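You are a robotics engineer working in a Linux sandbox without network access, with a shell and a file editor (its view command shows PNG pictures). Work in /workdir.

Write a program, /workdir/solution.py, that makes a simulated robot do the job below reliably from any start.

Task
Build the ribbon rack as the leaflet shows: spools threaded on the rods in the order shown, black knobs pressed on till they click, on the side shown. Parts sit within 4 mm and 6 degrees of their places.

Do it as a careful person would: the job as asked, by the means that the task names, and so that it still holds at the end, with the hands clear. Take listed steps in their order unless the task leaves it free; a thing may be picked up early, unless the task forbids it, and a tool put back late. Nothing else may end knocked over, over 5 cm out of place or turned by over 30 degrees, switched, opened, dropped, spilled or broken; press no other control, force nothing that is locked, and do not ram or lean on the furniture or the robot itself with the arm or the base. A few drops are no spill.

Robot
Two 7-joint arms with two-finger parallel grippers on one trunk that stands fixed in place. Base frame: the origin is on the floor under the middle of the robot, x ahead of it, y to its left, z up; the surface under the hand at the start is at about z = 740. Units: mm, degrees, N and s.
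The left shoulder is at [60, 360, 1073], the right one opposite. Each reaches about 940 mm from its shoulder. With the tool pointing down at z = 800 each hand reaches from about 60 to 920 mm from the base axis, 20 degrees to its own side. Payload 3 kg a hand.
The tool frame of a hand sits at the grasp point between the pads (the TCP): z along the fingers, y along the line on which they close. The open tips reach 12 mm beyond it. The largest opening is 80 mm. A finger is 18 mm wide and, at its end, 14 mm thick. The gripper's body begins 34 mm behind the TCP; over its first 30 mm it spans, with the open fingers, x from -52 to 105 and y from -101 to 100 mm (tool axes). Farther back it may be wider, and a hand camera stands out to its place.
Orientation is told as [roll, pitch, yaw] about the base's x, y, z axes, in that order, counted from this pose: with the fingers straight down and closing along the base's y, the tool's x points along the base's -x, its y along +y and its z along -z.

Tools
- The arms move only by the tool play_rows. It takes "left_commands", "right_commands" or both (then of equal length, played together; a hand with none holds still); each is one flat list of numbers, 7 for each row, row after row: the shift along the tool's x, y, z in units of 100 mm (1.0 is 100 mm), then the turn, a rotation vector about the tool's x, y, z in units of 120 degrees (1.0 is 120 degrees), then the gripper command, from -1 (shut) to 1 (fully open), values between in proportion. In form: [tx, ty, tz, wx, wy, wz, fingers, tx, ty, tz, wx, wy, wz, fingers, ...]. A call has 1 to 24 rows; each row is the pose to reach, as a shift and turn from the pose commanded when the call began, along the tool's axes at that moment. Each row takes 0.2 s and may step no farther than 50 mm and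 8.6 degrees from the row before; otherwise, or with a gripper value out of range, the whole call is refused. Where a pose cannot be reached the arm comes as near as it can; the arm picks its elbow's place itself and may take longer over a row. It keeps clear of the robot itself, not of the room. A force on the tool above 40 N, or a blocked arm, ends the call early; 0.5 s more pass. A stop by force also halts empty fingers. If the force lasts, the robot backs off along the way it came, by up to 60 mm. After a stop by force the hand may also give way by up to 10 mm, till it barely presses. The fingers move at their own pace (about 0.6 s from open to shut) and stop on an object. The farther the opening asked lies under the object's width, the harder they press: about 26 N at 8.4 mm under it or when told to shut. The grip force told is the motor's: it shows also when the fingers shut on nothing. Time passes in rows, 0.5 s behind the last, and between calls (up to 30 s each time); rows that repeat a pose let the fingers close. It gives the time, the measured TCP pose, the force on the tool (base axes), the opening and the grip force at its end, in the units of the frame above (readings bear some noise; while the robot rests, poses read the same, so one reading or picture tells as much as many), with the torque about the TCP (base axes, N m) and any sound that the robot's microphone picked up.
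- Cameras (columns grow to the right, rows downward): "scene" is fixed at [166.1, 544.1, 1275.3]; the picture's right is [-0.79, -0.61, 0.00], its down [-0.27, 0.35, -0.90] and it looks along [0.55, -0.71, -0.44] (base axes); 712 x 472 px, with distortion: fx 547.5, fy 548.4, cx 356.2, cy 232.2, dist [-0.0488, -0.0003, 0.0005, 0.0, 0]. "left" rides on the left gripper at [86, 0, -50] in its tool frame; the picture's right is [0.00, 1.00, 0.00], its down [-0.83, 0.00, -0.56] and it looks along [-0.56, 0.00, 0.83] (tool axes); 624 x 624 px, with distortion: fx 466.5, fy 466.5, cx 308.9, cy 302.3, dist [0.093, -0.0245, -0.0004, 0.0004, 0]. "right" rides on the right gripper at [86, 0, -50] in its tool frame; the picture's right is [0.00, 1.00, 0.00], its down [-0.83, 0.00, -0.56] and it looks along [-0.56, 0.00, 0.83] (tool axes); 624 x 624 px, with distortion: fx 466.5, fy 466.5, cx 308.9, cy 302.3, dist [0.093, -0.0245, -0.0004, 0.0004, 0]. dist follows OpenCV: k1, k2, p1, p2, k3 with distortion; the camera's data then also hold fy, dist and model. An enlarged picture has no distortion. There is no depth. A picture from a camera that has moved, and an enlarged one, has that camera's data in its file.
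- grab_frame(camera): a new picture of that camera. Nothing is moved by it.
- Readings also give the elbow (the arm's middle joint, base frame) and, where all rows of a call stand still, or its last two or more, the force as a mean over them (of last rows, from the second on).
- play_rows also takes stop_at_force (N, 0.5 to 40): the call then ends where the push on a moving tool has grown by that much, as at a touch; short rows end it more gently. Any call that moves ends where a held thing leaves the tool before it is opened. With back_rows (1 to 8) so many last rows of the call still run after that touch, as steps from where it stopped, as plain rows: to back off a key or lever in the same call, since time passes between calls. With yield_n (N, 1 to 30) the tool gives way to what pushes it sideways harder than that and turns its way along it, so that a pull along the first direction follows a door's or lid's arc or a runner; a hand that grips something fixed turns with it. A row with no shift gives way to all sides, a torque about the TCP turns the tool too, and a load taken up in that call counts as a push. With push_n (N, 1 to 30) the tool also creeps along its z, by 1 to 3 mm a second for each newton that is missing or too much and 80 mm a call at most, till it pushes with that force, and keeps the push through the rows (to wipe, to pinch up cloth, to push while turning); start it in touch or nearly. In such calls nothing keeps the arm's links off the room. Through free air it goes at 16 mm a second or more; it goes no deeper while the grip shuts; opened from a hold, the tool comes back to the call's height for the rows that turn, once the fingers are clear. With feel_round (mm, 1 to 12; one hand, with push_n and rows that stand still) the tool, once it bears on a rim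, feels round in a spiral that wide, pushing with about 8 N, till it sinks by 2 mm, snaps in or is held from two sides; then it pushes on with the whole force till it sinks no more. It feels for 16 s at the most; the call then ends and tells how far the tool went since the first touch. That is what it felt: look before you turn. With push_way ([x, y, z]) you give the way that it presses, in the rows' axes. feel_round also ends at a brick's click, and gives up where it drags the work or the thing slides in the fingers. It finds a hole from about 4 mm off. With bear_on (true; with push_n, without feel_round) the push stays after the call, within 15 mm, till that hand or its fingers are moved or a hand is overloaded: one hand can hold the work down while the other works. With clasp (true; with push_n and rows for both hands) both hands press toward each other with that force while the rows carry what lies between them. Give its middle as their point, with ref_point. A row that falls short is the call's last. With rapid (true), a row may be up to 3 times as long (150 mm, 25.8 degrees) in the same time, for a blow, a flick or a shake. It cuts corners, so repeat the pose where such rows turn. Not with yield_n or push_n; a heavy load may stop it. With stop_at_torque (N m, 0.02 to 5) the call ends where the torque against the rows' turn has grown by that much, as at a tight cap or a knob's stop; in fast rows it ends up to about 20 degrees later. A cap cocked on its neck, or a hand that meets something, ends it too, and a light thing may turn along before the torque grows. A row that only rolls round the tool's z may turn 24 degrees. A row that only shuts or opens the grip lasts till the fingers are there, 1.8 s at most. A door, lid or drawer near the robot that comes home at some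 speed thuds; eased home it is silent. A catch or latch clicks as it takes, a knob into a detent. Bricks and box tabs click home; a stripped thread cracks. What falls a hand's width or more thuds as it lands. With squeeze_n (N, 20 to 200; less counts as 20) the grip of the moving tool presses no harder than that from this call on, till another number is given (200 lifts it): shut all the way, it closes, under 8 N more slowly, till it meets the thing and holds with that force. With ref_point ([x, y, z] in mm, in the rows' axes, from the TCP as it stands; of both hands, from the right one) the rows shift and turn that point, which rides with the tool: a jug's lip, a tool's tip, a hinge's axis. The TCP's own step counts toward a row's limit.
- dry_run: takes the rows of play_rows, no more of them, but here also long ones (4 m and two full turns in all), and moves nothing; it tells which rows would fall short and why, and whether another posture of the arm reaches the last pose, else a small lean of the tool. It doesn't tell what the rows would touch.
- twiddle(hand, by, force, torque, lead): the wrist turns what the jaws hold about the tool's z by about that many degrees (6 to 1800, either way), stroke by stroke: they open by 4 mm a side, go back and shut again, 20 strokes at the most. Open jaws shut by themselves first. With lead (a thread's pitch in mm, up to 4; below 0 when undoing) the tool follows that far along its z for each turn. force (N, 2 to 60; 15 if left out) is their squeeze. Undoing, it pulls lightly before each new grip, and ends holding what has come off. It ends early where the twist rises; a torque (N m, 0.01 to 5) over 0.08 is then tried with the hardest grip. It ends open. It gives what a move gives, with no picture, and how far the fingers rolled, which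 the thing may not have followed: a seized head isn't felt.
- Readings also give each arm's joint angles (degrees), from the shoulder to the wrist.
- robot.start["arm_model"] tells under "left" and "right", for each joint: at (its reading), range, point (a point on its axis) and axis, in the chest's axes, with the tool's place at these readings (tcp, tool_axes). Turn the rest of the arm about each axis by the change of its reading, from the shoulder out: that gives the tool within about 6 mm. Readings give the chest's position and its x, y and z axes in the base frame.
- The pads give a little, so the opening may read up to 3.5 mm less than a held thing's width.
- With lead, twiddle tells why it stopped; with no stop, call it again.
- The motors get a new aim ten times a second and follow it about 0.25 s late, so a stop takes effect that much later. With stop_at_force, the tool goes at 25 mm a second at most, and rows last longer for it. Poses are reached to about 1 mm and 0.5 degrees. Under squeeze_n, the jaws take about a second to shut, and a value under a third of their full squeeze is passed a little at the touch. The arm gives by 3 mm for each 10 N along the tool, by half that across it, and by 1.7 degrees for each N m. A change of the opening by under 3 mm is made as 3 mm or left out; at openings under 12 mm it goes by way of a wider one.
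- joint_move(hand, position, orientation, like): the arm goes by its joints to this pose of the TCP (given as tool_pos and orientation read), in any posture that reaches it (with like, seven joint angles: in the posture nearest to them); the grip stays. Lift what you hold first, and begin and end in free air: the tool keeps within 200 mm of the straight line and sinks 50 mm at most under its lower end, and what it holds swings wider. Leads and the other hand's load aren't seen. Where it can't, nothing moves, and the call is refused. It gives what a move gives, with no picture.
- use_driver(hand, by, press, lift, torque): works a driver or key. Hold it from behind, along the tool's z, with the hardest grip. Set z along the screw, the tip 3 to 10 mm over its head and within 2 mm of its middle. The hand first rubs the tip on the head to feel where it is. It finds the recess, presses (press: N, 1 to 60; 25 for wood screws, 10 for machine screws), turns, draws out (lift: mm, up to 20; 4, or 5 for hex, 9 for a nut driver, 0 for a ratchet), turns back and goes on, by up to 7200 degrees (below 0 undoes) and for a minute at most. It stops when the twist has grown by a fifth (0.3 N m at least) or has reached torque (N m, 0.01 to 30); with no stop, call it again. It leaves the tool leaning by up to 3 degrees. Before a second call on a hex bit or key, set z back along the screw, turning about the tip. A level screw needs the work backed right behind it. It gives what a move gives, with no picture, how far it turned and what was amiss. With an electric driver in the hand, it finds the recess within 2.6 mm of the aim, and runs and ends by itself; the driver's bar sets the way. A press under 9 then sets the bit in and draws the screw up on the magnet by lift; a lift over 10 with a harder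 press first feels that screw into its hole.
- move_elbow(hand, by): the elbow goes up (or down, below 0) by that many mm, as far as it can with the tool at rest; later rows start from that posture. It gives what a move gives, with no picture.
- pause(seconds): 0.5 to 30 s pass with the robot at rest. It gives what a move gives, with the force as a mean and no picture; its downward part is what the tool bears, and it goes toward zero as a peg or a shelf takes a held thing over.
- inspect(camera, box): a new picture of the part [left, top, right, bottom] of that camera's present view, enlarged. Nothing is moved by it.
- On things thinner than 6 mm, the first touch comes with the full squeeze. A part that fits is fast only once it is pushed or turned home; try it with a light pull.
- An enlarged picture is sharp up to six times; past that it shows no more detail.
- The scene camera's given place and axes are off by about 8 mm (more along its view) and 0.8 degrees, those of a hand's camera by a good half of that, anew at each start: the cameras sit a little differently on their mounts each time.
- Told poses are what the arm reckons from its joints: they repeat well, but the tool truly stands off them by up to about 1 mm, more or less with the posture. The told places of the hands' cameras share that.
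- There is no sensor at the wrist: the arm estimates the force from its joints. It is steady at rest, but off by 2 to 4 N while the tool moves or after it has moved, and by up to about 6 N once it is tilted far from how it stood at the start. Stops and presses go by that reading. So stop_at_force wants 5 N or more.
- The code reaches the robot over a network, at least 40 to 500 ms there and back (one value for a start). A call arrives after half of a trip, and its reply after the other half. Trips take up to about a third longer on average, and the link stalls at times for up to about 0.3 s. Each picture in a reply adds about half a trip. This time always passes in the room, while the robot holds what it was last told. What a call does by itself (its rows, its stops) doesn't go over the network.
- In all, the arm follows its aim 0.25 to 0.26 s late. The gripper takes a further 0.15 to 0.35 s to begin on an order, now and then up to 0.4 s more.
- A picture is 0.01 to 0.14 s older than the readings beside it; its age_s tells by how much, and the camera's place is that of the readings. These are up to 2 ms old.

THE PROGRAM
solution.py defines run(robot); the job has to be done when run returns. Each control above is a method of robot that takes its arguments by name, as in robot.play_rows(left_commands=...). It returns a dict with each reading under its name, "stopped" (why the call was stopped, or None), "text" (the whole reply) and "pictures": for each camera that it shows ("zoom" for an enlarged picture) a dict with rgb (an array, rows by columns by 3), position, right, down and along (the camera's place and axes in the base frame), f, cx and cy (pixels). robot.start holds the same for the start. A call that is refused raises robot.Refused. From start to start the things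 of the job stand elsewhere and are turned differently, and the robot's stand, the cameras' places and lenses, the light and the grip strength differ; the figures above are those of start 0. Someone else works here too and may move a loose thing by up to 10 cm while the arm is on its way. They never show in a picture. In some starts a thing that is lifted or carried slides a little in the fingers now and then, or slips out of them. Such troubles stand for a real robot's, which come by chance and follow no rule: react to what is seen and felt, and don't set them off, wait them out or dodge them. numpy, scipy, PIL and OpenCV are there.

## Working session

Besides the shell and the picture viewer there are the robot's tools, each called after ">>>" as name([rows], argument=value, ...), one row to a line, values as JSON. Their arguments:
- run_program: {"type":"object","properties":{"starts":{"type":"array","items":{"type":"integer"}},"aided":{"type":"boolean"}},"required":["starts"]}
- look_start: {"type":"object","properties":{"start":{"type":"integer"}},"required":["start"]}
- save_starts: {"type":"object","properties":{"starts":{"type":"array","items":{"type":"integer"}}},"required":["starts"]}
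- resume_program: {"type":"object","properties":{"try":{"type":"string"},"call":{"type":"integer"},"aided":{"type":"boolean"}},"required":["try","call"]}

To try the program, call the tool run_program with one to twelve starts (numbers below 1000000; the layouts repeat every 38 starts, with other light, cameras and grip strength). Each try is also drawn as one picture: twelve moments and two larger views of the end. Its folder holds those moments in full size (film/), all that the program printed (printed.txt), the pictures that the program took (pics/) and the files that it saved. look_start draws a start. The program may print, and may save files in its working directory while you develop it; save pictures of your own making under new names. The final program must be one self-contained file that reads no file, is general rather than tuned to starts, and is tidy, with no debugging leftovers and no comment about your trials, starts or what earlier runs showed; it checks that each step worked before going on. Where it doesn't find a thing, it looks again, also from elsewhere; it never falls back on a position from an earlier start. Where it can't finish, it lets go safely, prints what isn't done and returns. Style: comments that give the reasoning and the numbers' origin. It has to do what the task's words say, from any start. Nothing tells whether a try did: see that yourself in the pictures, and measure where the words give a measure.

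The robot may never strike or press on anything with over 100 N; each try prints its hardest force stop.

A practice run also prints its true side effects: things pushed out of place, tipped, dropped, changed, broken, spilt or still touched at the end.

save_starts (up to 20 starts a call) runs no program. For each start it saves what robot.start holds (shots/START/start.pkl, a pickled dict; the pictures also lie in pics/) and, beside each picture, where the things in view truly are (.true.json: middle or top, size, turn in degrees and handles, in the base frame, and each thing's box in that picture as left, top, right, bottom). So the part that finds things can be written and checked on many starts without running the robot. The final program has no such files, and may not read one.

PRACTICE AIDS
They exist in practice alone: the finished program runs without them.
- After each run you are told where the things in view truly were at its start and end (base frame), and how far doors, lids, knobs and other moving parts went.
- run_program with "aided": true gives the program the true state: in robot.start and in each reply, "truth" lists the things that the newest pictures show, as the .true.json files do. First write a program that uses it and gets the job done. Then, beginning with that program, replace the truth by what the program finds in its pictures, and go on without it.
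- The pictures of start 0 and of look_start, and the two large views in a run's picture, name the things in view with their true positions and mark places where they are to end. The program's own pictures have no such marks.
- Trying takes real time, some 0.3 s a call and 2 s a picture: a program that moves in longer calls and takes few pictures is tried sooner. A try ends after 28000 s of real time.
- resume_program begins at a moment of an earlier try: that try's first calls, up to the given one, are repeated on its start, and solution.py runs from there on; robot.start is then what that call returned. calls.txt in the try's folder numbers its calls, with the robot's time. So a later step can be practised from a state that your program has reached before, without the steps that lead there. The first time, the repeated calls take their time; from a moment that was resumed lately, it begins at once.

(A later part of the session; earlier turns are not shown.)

View /workdir/start0/pics/000_scene.png

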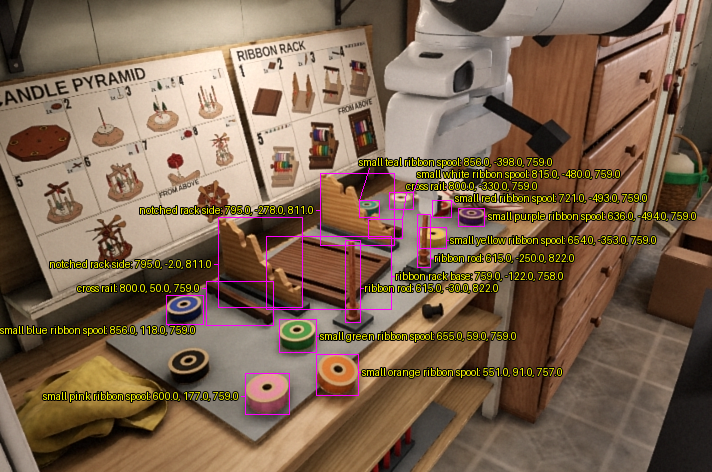

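```bash
cd /workdir && cat vis0.py c1.py m1.py m2.py base.py solution.py room.py sheet.py tab.py; ls runs runs/006_start2 runs/007_start2 runs/006_start2/pics
```

```text
import numpy as np, cv2, pickle, glob
from scipy.spatial.transform import Rotation as Rot
from scipy.optimize import least_squares
np.set_printoptions(precision=3,suppress=True,linewidth=160)
class View:
    def __init__(s,c):
        s.d=c; s.rgb=np.asarray(c['rgb']); s.img=cv2.GaussianBlur(s.rgb.astype(np.float32),(0,0),0.7)
        R=np.array([c['right'],c['down'],c['along']]).T; U,_,V=np.linalg.svd(R); s.R0=U@V; s.c0=np.array(c['position'],float)
        s.f,s.cx,s.cy=c['f'],c['cx'],c['cy']; s.R,s.c=s.R0,s.c0
    def cal(s,x,mode=0):
        R0,c0=s.R0,s.c0
        if mode==1:
            p,R=s.d['tool']; c0=p+R@[86.3,0,-49.5]
        s.R=R0@Rot.from_rotvec(np.radians(x[3:6])).as_matrix(); s.c=c0+R0@x[:3]; return s
    def proj(s,P):
        q=(np.asarray(P,float)-s.c)@s.R; return q[...,:2]/q[...,2:]*s.f+[s.cx,s.cy]
    def ray(s,u):
        u=np.asarray(u,float); d=np.concatenate([(u-[s.cx,s.cy])/s.f,np.ones(u.shape[:-1]+(1,))],-1); return d@s.R.T
    def onplane(s,u,p0,n=(0,0,1)):
        d=s.ray(u); n=np.array(n,float); p0=np.array([0,0,p0]) if np.isscalar(p0) else np.array(p0)
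        return s.c+d*(((p0-s.c)@n)/(d@n))[...,None]
    def sample(s,u):
        u=u.astype(np.float32); return cv2.remap(s.img,u[...,0],u[...,1],cv2.INTER_LINEAR,borderMode=cv2.BORDER_REPLICATE)
    def edges(s,u,n,r):
        t=np.arange(-r,r+.01,.5); pr=s.sample(u[:,None]+n[:,None]*t[None,:,None])
        g=np.linalg.norm(pr[:,2:]-pr[:,:-2],axis=2); t=t[1:-1]
        k=np.clip(g.argmax(1),1,len(t)-2); i=np.arange(len(u))
        w=np.clip(g-0.5*g[i,k][:,None],0,None)*(np.abs(t[None]-t[k][:,None])<2.5)
        return u+n*((w*t).sum(1)/(w.sum(1)+1e-9))[:,None],g[i,k]
    def ortho(s,o,ex,ey,w,h,k):
        a,b=np.meshgrid(np.arange(w*k)/k,np.arange(h*k)/k)
        P=np.array(o)+a[...,None]*np.array(ex)+b[...,None]*np.array(ey)
        u=s.proj(P).astype(np.float32); return cv2.remap(s.rgb,u[...,0],u[...,1],cv2.INTER_CUBIC)
def load(p): return [View(pickle.load(open(f,'rb'))) for f in sorted(glob.glob(p))]
def holes(v,truth):
    out={}
    for t in truth:
        if 'spool' not in t['name'] or t['tilt']: continue
        C=np.array(t['centre'])+[0,0,10]
        if ((C-v.c)@v.R)[2]<50: continue
        u=v.proj(C)
        if not(50<u[0]<574 and 50<u[1]<430): continue
        o=v.ortho(C-[15,15,0],[1,0,0],[0,1,0],30,30,3).astype(np.float32).max(2)
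        m=cv2.GaussianBlur(o,(0,0),9); y,x=np.unravel_index(m.argmin(),m.shape)
        C=C+[x/3-15,y/3-15,0]
        a=np.linspace(0,2*np.pi,48,endpoint=False); D=np.c_[np.cos(a),np.sin(a),0*a]
        for it,rr in enumerate([2,1.5,1]):
            pts=[]
            for j,r in enumerate(RAD):
                u=v.proj(C+D*r); n=v.proj(C+D*(r+1))-u; sc=np.linalg.norm(n,axis=1,keepdims=True)
                e,g=v.edges(u,n/sc,max(3,rr*sc.mean())); pts.append(e)
            P=v.onplane(np.concatenate(pts),C[2])[:,:2]
            x=least_squares(lambda x:np.linalg.norm(P-x[:2],axis=1)-np.repeat(x[2:],48),[*C[:2],*RAD],loss='cauchy',f_scale=.2).x
            C[:2]=x[:2]
        out[t['name']]=(pts,C.copy(),x[2:])
    return out
RAD=[6,11,23,28]
from vis0 import *
V=load('runs/006_start2/p*.pkl'); del V[6]
st=pickle.load(open('runs/006_start2/p00.pkl','rb'))['truth']
obs=[(v,n,h) for v in V[:6]+V[8:13] for n,h in holes(v,st).items() if 'white' not in n and n.split()[1] in('red','purple','yellow','teal')]
for v,n,h in obs: print(n,h[1],h[2])
names=sorted({n for v,n,h in obs}); T={t['name']:t['centre'] for t in st}
for mode in (0,1):
    def res(x):
        o=[]
        for v,n,h in obs:
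            v.cal(x,mode); C=x[10+2*names.index(n):][:2]
            P=v.onplane(np.concatenate(h[0]),769.)[:,:2]
            o.append(np.linalg.norm(P-C,axis=1)-np.repeat(x[6:10],48))
        return np.concatenate(o)
    r=least_squares(res,np.r_[np.zeros(6),RAD,np.array([T[n][:2] for n in names]).ravel()],loss='cauchy',f_scale=.3)
    print(mode,r.cost,np.median(np.abs(r.fun)),r.x[:10],r.x[10:]-np.array([T[n][:2] for n in names]).ravel())
    np.save(f'cal6_{mode}.npy',r.x[:6])
from vis0 import *
from sheet import sheet
from PIL import Image, ImageDraw
V=load('runs/006_start2/p*.pkl'); x=np.load('cal6_1.npy')
for v in V: v.cal(x,1)
def grid(im,k,x0,y0,st=10,sy=1):
    im=Image.fromarray(im); d=ImageDraw.Draw(im,'RGBA')
    for i in range(0,im.width,k*st): d.line([(i,0),(i,im.height)],fill=(0,255,255,60)); d.text((i+1,0),str(x0+i//k),fill=(255,255,0))
    for i in range(0,im.height,k*st): d.line([(0,i),(im.width,i)],fill=(0,255,255,60)); d.text((0,i+1),str(y0+sy*i//k),fill=(255,255,0))
    return im
if __name__=='__main__':
    a=np.radians(1.0); ex=np.array([np.cos(a),np.sin(a),0]); ey=np.array([-np.sin(a),np.cos(a),0]); ez=np.array([0,0,1.])
    ims=[]
    for i in (7,8):
        o=np.array([765,-43,767])-110*ex-90*ey
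        ims.append(grid(V[i].ortho(o,ex,ey,220,180,4),4,-110,-90))
    for i in (9,12):
        o=np.array([792,-181,749])-110*ex-6*ey+140*ez
        ims.append(grid((V[i].ortho(o,ex,-ez,220,150,4)/255.)**.7*255//1 .__int__() if 0 else V[i].ortho(o,ex,-ez,220,150,4),4,-110,140,sy=-1))
    sheet(ims,'v/a.png',2)
from vis0 import *
from sheet import sheet
from PIL import Image, ImageDraw
D='runs/007_start2/'
st=pickle.load(open('runs/006_start2/p00.pkl','rb'))['truth']
x=np.load('cal6_1.npy')
def L(n): return View(pickle.load(open(D+n+'.pkl','rb'))).cal(x,1)
def grid(im,k,x0,y0,st=10,sy=1):
    im=Image.fromarray(((im/255.)**.6*255).astype(np.uint8)); d=ImageDraw.Draw(im,'RGBA')
    for i in range(0,im.width,k*st): d.line([(i,0),(i,im.height)],fill=(0,255,255,70)); d.text((i+1,0),str(x0+i//k),fill=(255,255,0))
    for i in range(0,im.height,k*st): d.line([(0,i),(im.width,i)],fill=(0,255,255,70)); d.text((0,i+1),str(y0+sy*i//k),fill=(255,255,0))
    return im
X,Y,Z=np.eye(3)
if __name__=='__main__':
    ims=[]
    ims.append(grid(L('rod3').ortho([611,-185,789],Y,-Z,60,50,10),10,-30,40,2,-1))
    ims.append(grid(L('rod2').ortho([611,-185,919],Y,-Z,60,50,10),10,-30,170,2,-1))
    ims.append(grid(L('rod4').ortho([611-30,-185,759],Y,X,60,60,10),10,-30,-30,2))
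    a=np.radians(-30); e=np.array([np.cos(a),np.sin(a),0]); f=np.cross(Z,e)
    ims.append(grid(L('knob3').ortho(np.array([595,-31,760.5])-26*e-26*f,e,f,52,52,12),12,-26,-26,2))
    a=np.radians(3); e=np.array([np.cos(a),np.sin(a),0]); f=np.cross(Z,e)
    ims.append(grid(L('rail1').ortho(np.array([797,-233,779])-90*e-6*f,e,-Z,50,36,12),12,-90,30,2,-1))
    sheet(ims,'v/a.png',3)
    def tri(obs):
        A=np.zeros((3,3));b=np.zeros(3)
        for n,u in obs:
            v=L(n); d=v.ray(np.array(u)*624/380); d/=np.linalg.norm(d); M=np.eye(3)-np.outer(d,d); A+=M; b+=M@v.c
        P=np.linalg.solve(A,b); return (P-[790,-43,0]).round(0),[(L(n).proj(P)*380/624-u).round(0) for n,u in obs]
    print('leaflet top right',tri([('room1',(83,286)),('room2',(38,110)),('room4',(194,187))]))
    print('ledge right end',tri([('room1',(43,91)),('room4',(173,42))]))
    print('bracket tip',tri([('room2',(78,223)),('room4',(201,297))]))
    print('lamp end',tri([('room2',(139,225)),('room4',(222,312))]))
    v=L('room4'); print('shelf corner ray',v.c-[790,-43,0],v.ray(np.array([129,294])*624/380))
    v=L('room2'); print('shelf front low',[v.onplane(np.array([190,r])*624/380,1300)-[790,-43,0] for r in(234,)],v.c-[790,-43,0],v.ray(np.array([190,234])*624/380),v.ray(np.array([190,257])*624/380))
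import numpy as np, time, pickle, os
from scipy.spatial.transform import Rotation as Rot
R0=np.diag([-1.,1.,-1.])
LOG=open('log.txt','a',buffering=1)
def log(*a): print(*a,file=LOG)
def rpy(r,p,y): return Rot.from_euler('xyz',[r,p,y],degrees=True).as_matrix()@R0
def hand_R(yaw,tilt=0.): # tilt>0: fingers lean toward tool -x (away from camera)
    return rpy(0,-tilt,yaw)
class Arm:
    def __init__(s,robot,side):
        s.robot,s.side=robot,side; s.r=robot.start; s.g=1.0
        s.p,s.R=s.meas()
    def meas(s): return np.array(s.r[s.side+'_tool_pos']),rpy(*s.r[s.side+'_orientation'])
    def go(s,p=None,R=None,g=None,step=45,ang=8.3,hold=1,**kw):
        p=s.p if p is None else np.array(p,float); R=s.R if R is None else R
        if g is not None: s.g=g
        while True:
            d=s.R.T@(p-s.p); w=Rot.from_matrix(s.R.T@R).as_rotvec()
            n=max(1,int(np.ceil(max(np.linalg.norm(d)/step,np.degrees(np.linalg.norm(w))/ang))))
            m=min(n,24-hold)
            rows=[[*(d*k/n/100),*(np.degrees(w)*k/n/120),s.g] for k in range(1,m+1)]
            rows+=[rows[-1]]*hold
            t=time.time()
            s.r=s.robot.play_rows(**{s.side+'_commands':[float(v) for r in rows for v in r]},**kw)
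            s.p=s.p+s.R@d*m/n; s.R=s.R@Rot.from_rotvec(w*m/n).as_matrix()
            mp,mR=s.meas()
            log(s.side,'t',s.r['t'],'at',mp,'err',np.round(mp-s.p,2),np.round(np.degrees(Rot.from_matrix(mR@s.R.T).as_rotvec()),2),'F',s.r[s.side+'_force'],'gap',s.r[s.side+'_finger_gap'],s.r[s.side+'_grasp_force'],s.r['stopped'],s.r[s.side+'_joint angles'])
            ex=[k for k in s.r if not k.startswith(('left_','right_','chest','left joints','right joints')) and k not in('t','text','stopped','truth','pictures')]
            if ex: log('   EXTRA',{k:s.r[k] for k in ex})
            if np.linalg.norm(mp-s.p)>3 and not s.r['stopped']: log('   SHORT',s.r['text'].split('\n')[-5:]); s.p,s.R=mp,mR
            if s.r['stopped']:
                log('   STOP',s.r['stopped']); s.p,s.R=mp,mR; break
            if m==n: break
        return s.r
    def snap(s,name,box=None):
        r=s.robot.grab_frame(camera=s.side) if box is None else s.robot.inspect(camera=s.side,box=box)
        c=dict(list(r['pictures'].values())[0]); c['tool']=s.meas(); c['cmd']=(s.p,s.R); c['truth']=r.get('truth'); c['side']=s.side; c['q']=s.r[s.side+'_joint angles']; c['gap']=s.r[s.side+'_finger_gap']
        pickle.dump(c,open(name+'.pkl','wb')); return c
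    def aim(s,pt,dist,yaw,tilt):
        R=hand_R(yaw,tilt); c=np.array(pt)-R@np.array([-.5616,0,.8274])*dist
        return s.go(c-R@np.array([86,0,-50.]),R,hold=2)
    def zoom(s,name,pt,size):
        p,R=s.meas(); Rc=R@np.array([[0,1,0],[-.8274,0,-.5616],[-.5616,0,.8274]]).T; q=(np.array(pt)-p-R@[86,0,-50])@Rc
        u=q[:2]/q[2]*466+[309,302]; h=max(52,size/q[2]*466/2); u=np.clip(u,h,624-h)
        return s.snap(name,[int(u[0]-h),int(u[1]-h),int(u[0]+h),int(u[1]+h)])
import sys; sys.path.insert(0,'/workdir')
from base import *
def run(robot):
    L,R=Arm(robot,'left'),Arm(robot,'right')
    L.go([450,400,1050])
    F=[0,0,624,624]
    for k,(yaw,tilt) in enumerate([(0,0),(0,-20),(80,-10),(-70,0),(-30,20)]):
        R.aim([690,-330,769],200,yaw,tilt); R.snap(f'c{k}',F)
    R.aim([797,-233,760],220,70,25); R.zoom('rail0',[797,-233,760],200); R.zoom('rail1',[735,-236,760],50)
    R.go([600,-300,1000],hand_R(0))
    R.aim([611,-155,830],200,0,45); R.zoom('rod0',[611,-155,825],190); R.zoom('rod1',[611,-155,770],70); R.zoom('rod2',[611,-155,890],50)
    R.aim([611,-155,770],200,0,50); R.zoom('rod3',[611,-155,770],70)
    R.aim([595,-31,761],200,0,45); R.zoom('knob0',[595,-31,761],70); R.snap('room0',F)
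    R.aim([595,-31,761],200,-35,35); R.zoom('knob1',[595,-31,761],70)
    R.aim([595,-31,761],200,50,35); R.zoom('knob2',[595,-31,761],70)
    R.go([520,-100,1000],hand_R(0,0))
    R.aim([595,-31,761],230,0,-30); R.zoom('knob3',[595,-31,761],70); R.zoom('knob4',[534,-1,752],70)
    R.go([600,-300,1050],hand_R(0,0))
    R.aim([611,-155,761],260,0,-30); R.zoom('rod4',[611,-155,761],80)
    R.go([600,-300,1050],hand_R(0,50)); R.snap('room1',F)
    R.go([700,-300,1300],hand_R(0,50)); R.snap('room2',F)
    R.go([600,-200,1200],hand_R(40,50)); R.snap('room3',F)
    R.go([600,-200,1200],hand_R(-40,50)); R.snap('room4',F)
    R.snap('fing0',[0,420,204,624]); R.go(g=0,hold=5); R.snap('fing1',[100,420,304,624]); R.go(g=-1,hold=5); R.snap('fing2',[210,420,414,624])
    L.go([500,100,1150],hand_R(-90,56)); R.go([600,-250,1130],hand_R(0,0),g=1); L.snap('hand0',F)
    R.go(R=hand_R(90,0)); L.snap('hand1',F)
import pickle,json,numpy as np,cv2
from sheet import sheet
def matframe(s):
    th=json.load(open(f'shots/{s}/pics/000_scene.true.json'))['things']
    P=[np.array(t['centre']) for t in th if 'side' in t['name']]; P.sort(key=lambda p:p[1])
    o=(P[0]+P[1])/2; o[2]=0; d=P[1]-P[0]; a=np.arctan2(d[1],d[0])-np.pi/2
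    return o,np.array([[np.cos(a),-np.sin(a),0],[np.sin(a),np.cos(a),0],[0,0,1]])
def cam(s,name='scene'):
    c=pickle.load(open(f'shots/{s}/start.pkl','rb'))['pictures'][name]; o,M=matframe(s)
    R=M.T@np.array([c['right'],c['down'],c['along']]).T; p=M.T@(c['position']-o)
    K=np.array([[c['f'],0,c['cx']],[0,c['fy'],c['cy']],[0,0,1]])
    return cv2.undistort(c['rgb'],K,c['dist']),R,p,K
def draw(s,lines,name='scene'):
    im,R,p,K=cam(s,name)
    for col,L in lines:
        for a,b in zip(L[:-1],L[1:]):
            P=np.linspace(a,b,60); q=(P-p)@R; q=q[q[:,2]>50]; u=(q/q[:,2:])@K.T
            if len(u)>1: cv2.polylines(im,[np.round(np.clip(u[:,:2],-5000,5000)).astype(np.int32)],False,col,1)
    return im
if __name__=='__main__':
    rect=lambda x0,x1,y0,y1,z:[(x0,y0,z),(x1,y0,z),(x1,y1,z),(x0,y1,z),(x0,y0,z)]
    lines=[((255,0,0),rect(-235,95,-372,372,749)),((0,255,0),rect(-290,250,-550,550,740)),
      ((0,255,255),[(160,-500,820),(160,500,820)]),((255,0,255),[(280,-500,1130),(280,500,1130)]),((255,255,0),[(120,-500,1280),(120,500,1280)]),
      ((0,0,255),[(-290,-560,740),(-290,-560,1400)])]
    S=[1,4,24,29,7,13]
    sheet([draw(s,lines) for s in S],'v/a.png',2,labels=S)
import sys,pickle,glob,numpy as np
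from PIL import Image, ImageDraw
def sheet(ims,out,cols=3,size=None,labels=None):
    ims=[Image.fromarray(np.asarray(i).astype(np.uint8)) if not isinstance(i,Image.Image) else i.convert('RGB') for i in ims]
    if size: ims=[i.resize((size,int(size*i.height/i.width)),Image.LANCZOS) for i in ims]
    w=max(i.width for i in ims);h=max(i.height for i in ims)
    W=Image.new('RGB',(w*min(cols,len(ims)),h*((len(ims)+cols-1)//cols)))
    for k,i in enumerate(ims):
        W.paste(i,((k%cols)*w,(k//cols)*h))
        if labels: ImageDraw.Draw(W).text(((k%cols)*w+4,(k//cols)*h+2),str(labels[k]),fill=(255,255,0),font_size=16,stroke_width=1,stroke_fill=(0,0,0))
    W.save(out)
if __name__=='__main__':
    cols,size=int(sys.argv[1]),int(sys.argv[2]); fs=sys.argv[3:]
    sheet([pickle.load(open(f,'rb'))['rgb'] if f.endswith('pkl') else Image.open(f) for f in fs],'v/a.png',cols,size or None,[f.split('/')[-1][:-4] for f in fs])
import json,pickle,collections
import numpy as np
allt=collections.defaultdict(list)
for s in range(40):
    th={}
    for c in ['scene','left','right']:
        for t in json.load(open(f'shots/{s}/pics/000_{c}.true.json'))['things']:
            th[(t['name'],tuple(t['centre']))]=t
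    st=pickle.load(open(f'shots/{s}/start.pkl','rb'))
    print(s,'L',st['left_tool_pos'],st['left_orientation'],'R',st['right_tool_pos'],st['right_orientation'],len(th), 'chest',st['chest position'])
    for k,t in th.items():
        allt[t['name']].append((s,t['centre'],t['yaw'],t['tilt'],t['size']))
for n,l in allt.items():
    print(n,len(l),l[0][4])
    print('   ',' '.join(f"{s}:({c[0]:.0f},{c[1]:.0f},{c[2]:.0f}|{y:.0f}"+(f"|T{t})" if t else ')') for s,c,y,t,z in l))
runs:
003_start12
004_start2
005_start2
006_start2
007_start2

runs/006_start2:
calls.txt
film
film.png
log.txt
p00.pkl
p01.pkl
p02.pkl
p03.pkl
p04.pkl
p05.pkl
p06.pkl
p07.pkl
p08.pkl
p09.pkl
p10.pkl
p11.pkl
p12.pkl
p13.pkl
p14.pkl
p15.pkl
pics
printed.txt
solution.py

runs/006_start2/pics:
000_left.json
000_left.png
000_right.json
000_right.png
000_scene.json
000_scene.png
003_zoom.json
003_zoom.png
006_zoom.json
006_zoom.png
008_zoom.json
008_zoom.png
011_zoom.json
011_zoom.png
013_zoom.json
013_zoom.png
016_zoom.json
016_zoom.png
017_right.json
017_right.png
021_zoom.json
021_zoom.png
023_zoom.json
023_zoom.png
026_zoom.json
026_zoom.png
028_zoom.json
028_zoom.png
031_zoom.json
031_zoom.png
033_zoom.json
033_zoom.png
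036_zoom.json
036_zoom.png
040_zoom.json
040_zoom.png
042_zoom.json
042_zoom.png

runs/007_start2:
c0.pkl
c1.pkl
c2.pkl
c3.pkl
c4.pkl
calls.txt
film
film.png
fing0.pkl
fing1.pkl
fing2.pkl
hand0.pkl
hand1.pkl
knob0.pkl
knob1.pkl
knob2.pkl
knob3.pkl
knob4.pkl
log.txt
pics
printed.txt
rail0.pkl
rail1.pkl
rod0.pkl
rod1.pkl
rod2.pkl
rod3.pkl
rod4.pkl
room0.pkl
room1.pkl
room2.pkl
room3.pkl
room4.pkl
solution.py
```

```bash
cd /workdir && python3 sheet.py 4 400 runs/006_start2/p0{0,1,2,3,4,5,7,8,9}.pkl runs/006_start2/p1{0,2,4}.pkl && cp v/a.png v/b.png && python3 sheet.py 4 400 runs/007_start2/{knob0,knob1,knob2,knob3,rod0,rod1,rod2,rod4,rail0,fing0,fing1,fing2}.pkl
```

```text
(no output)
```

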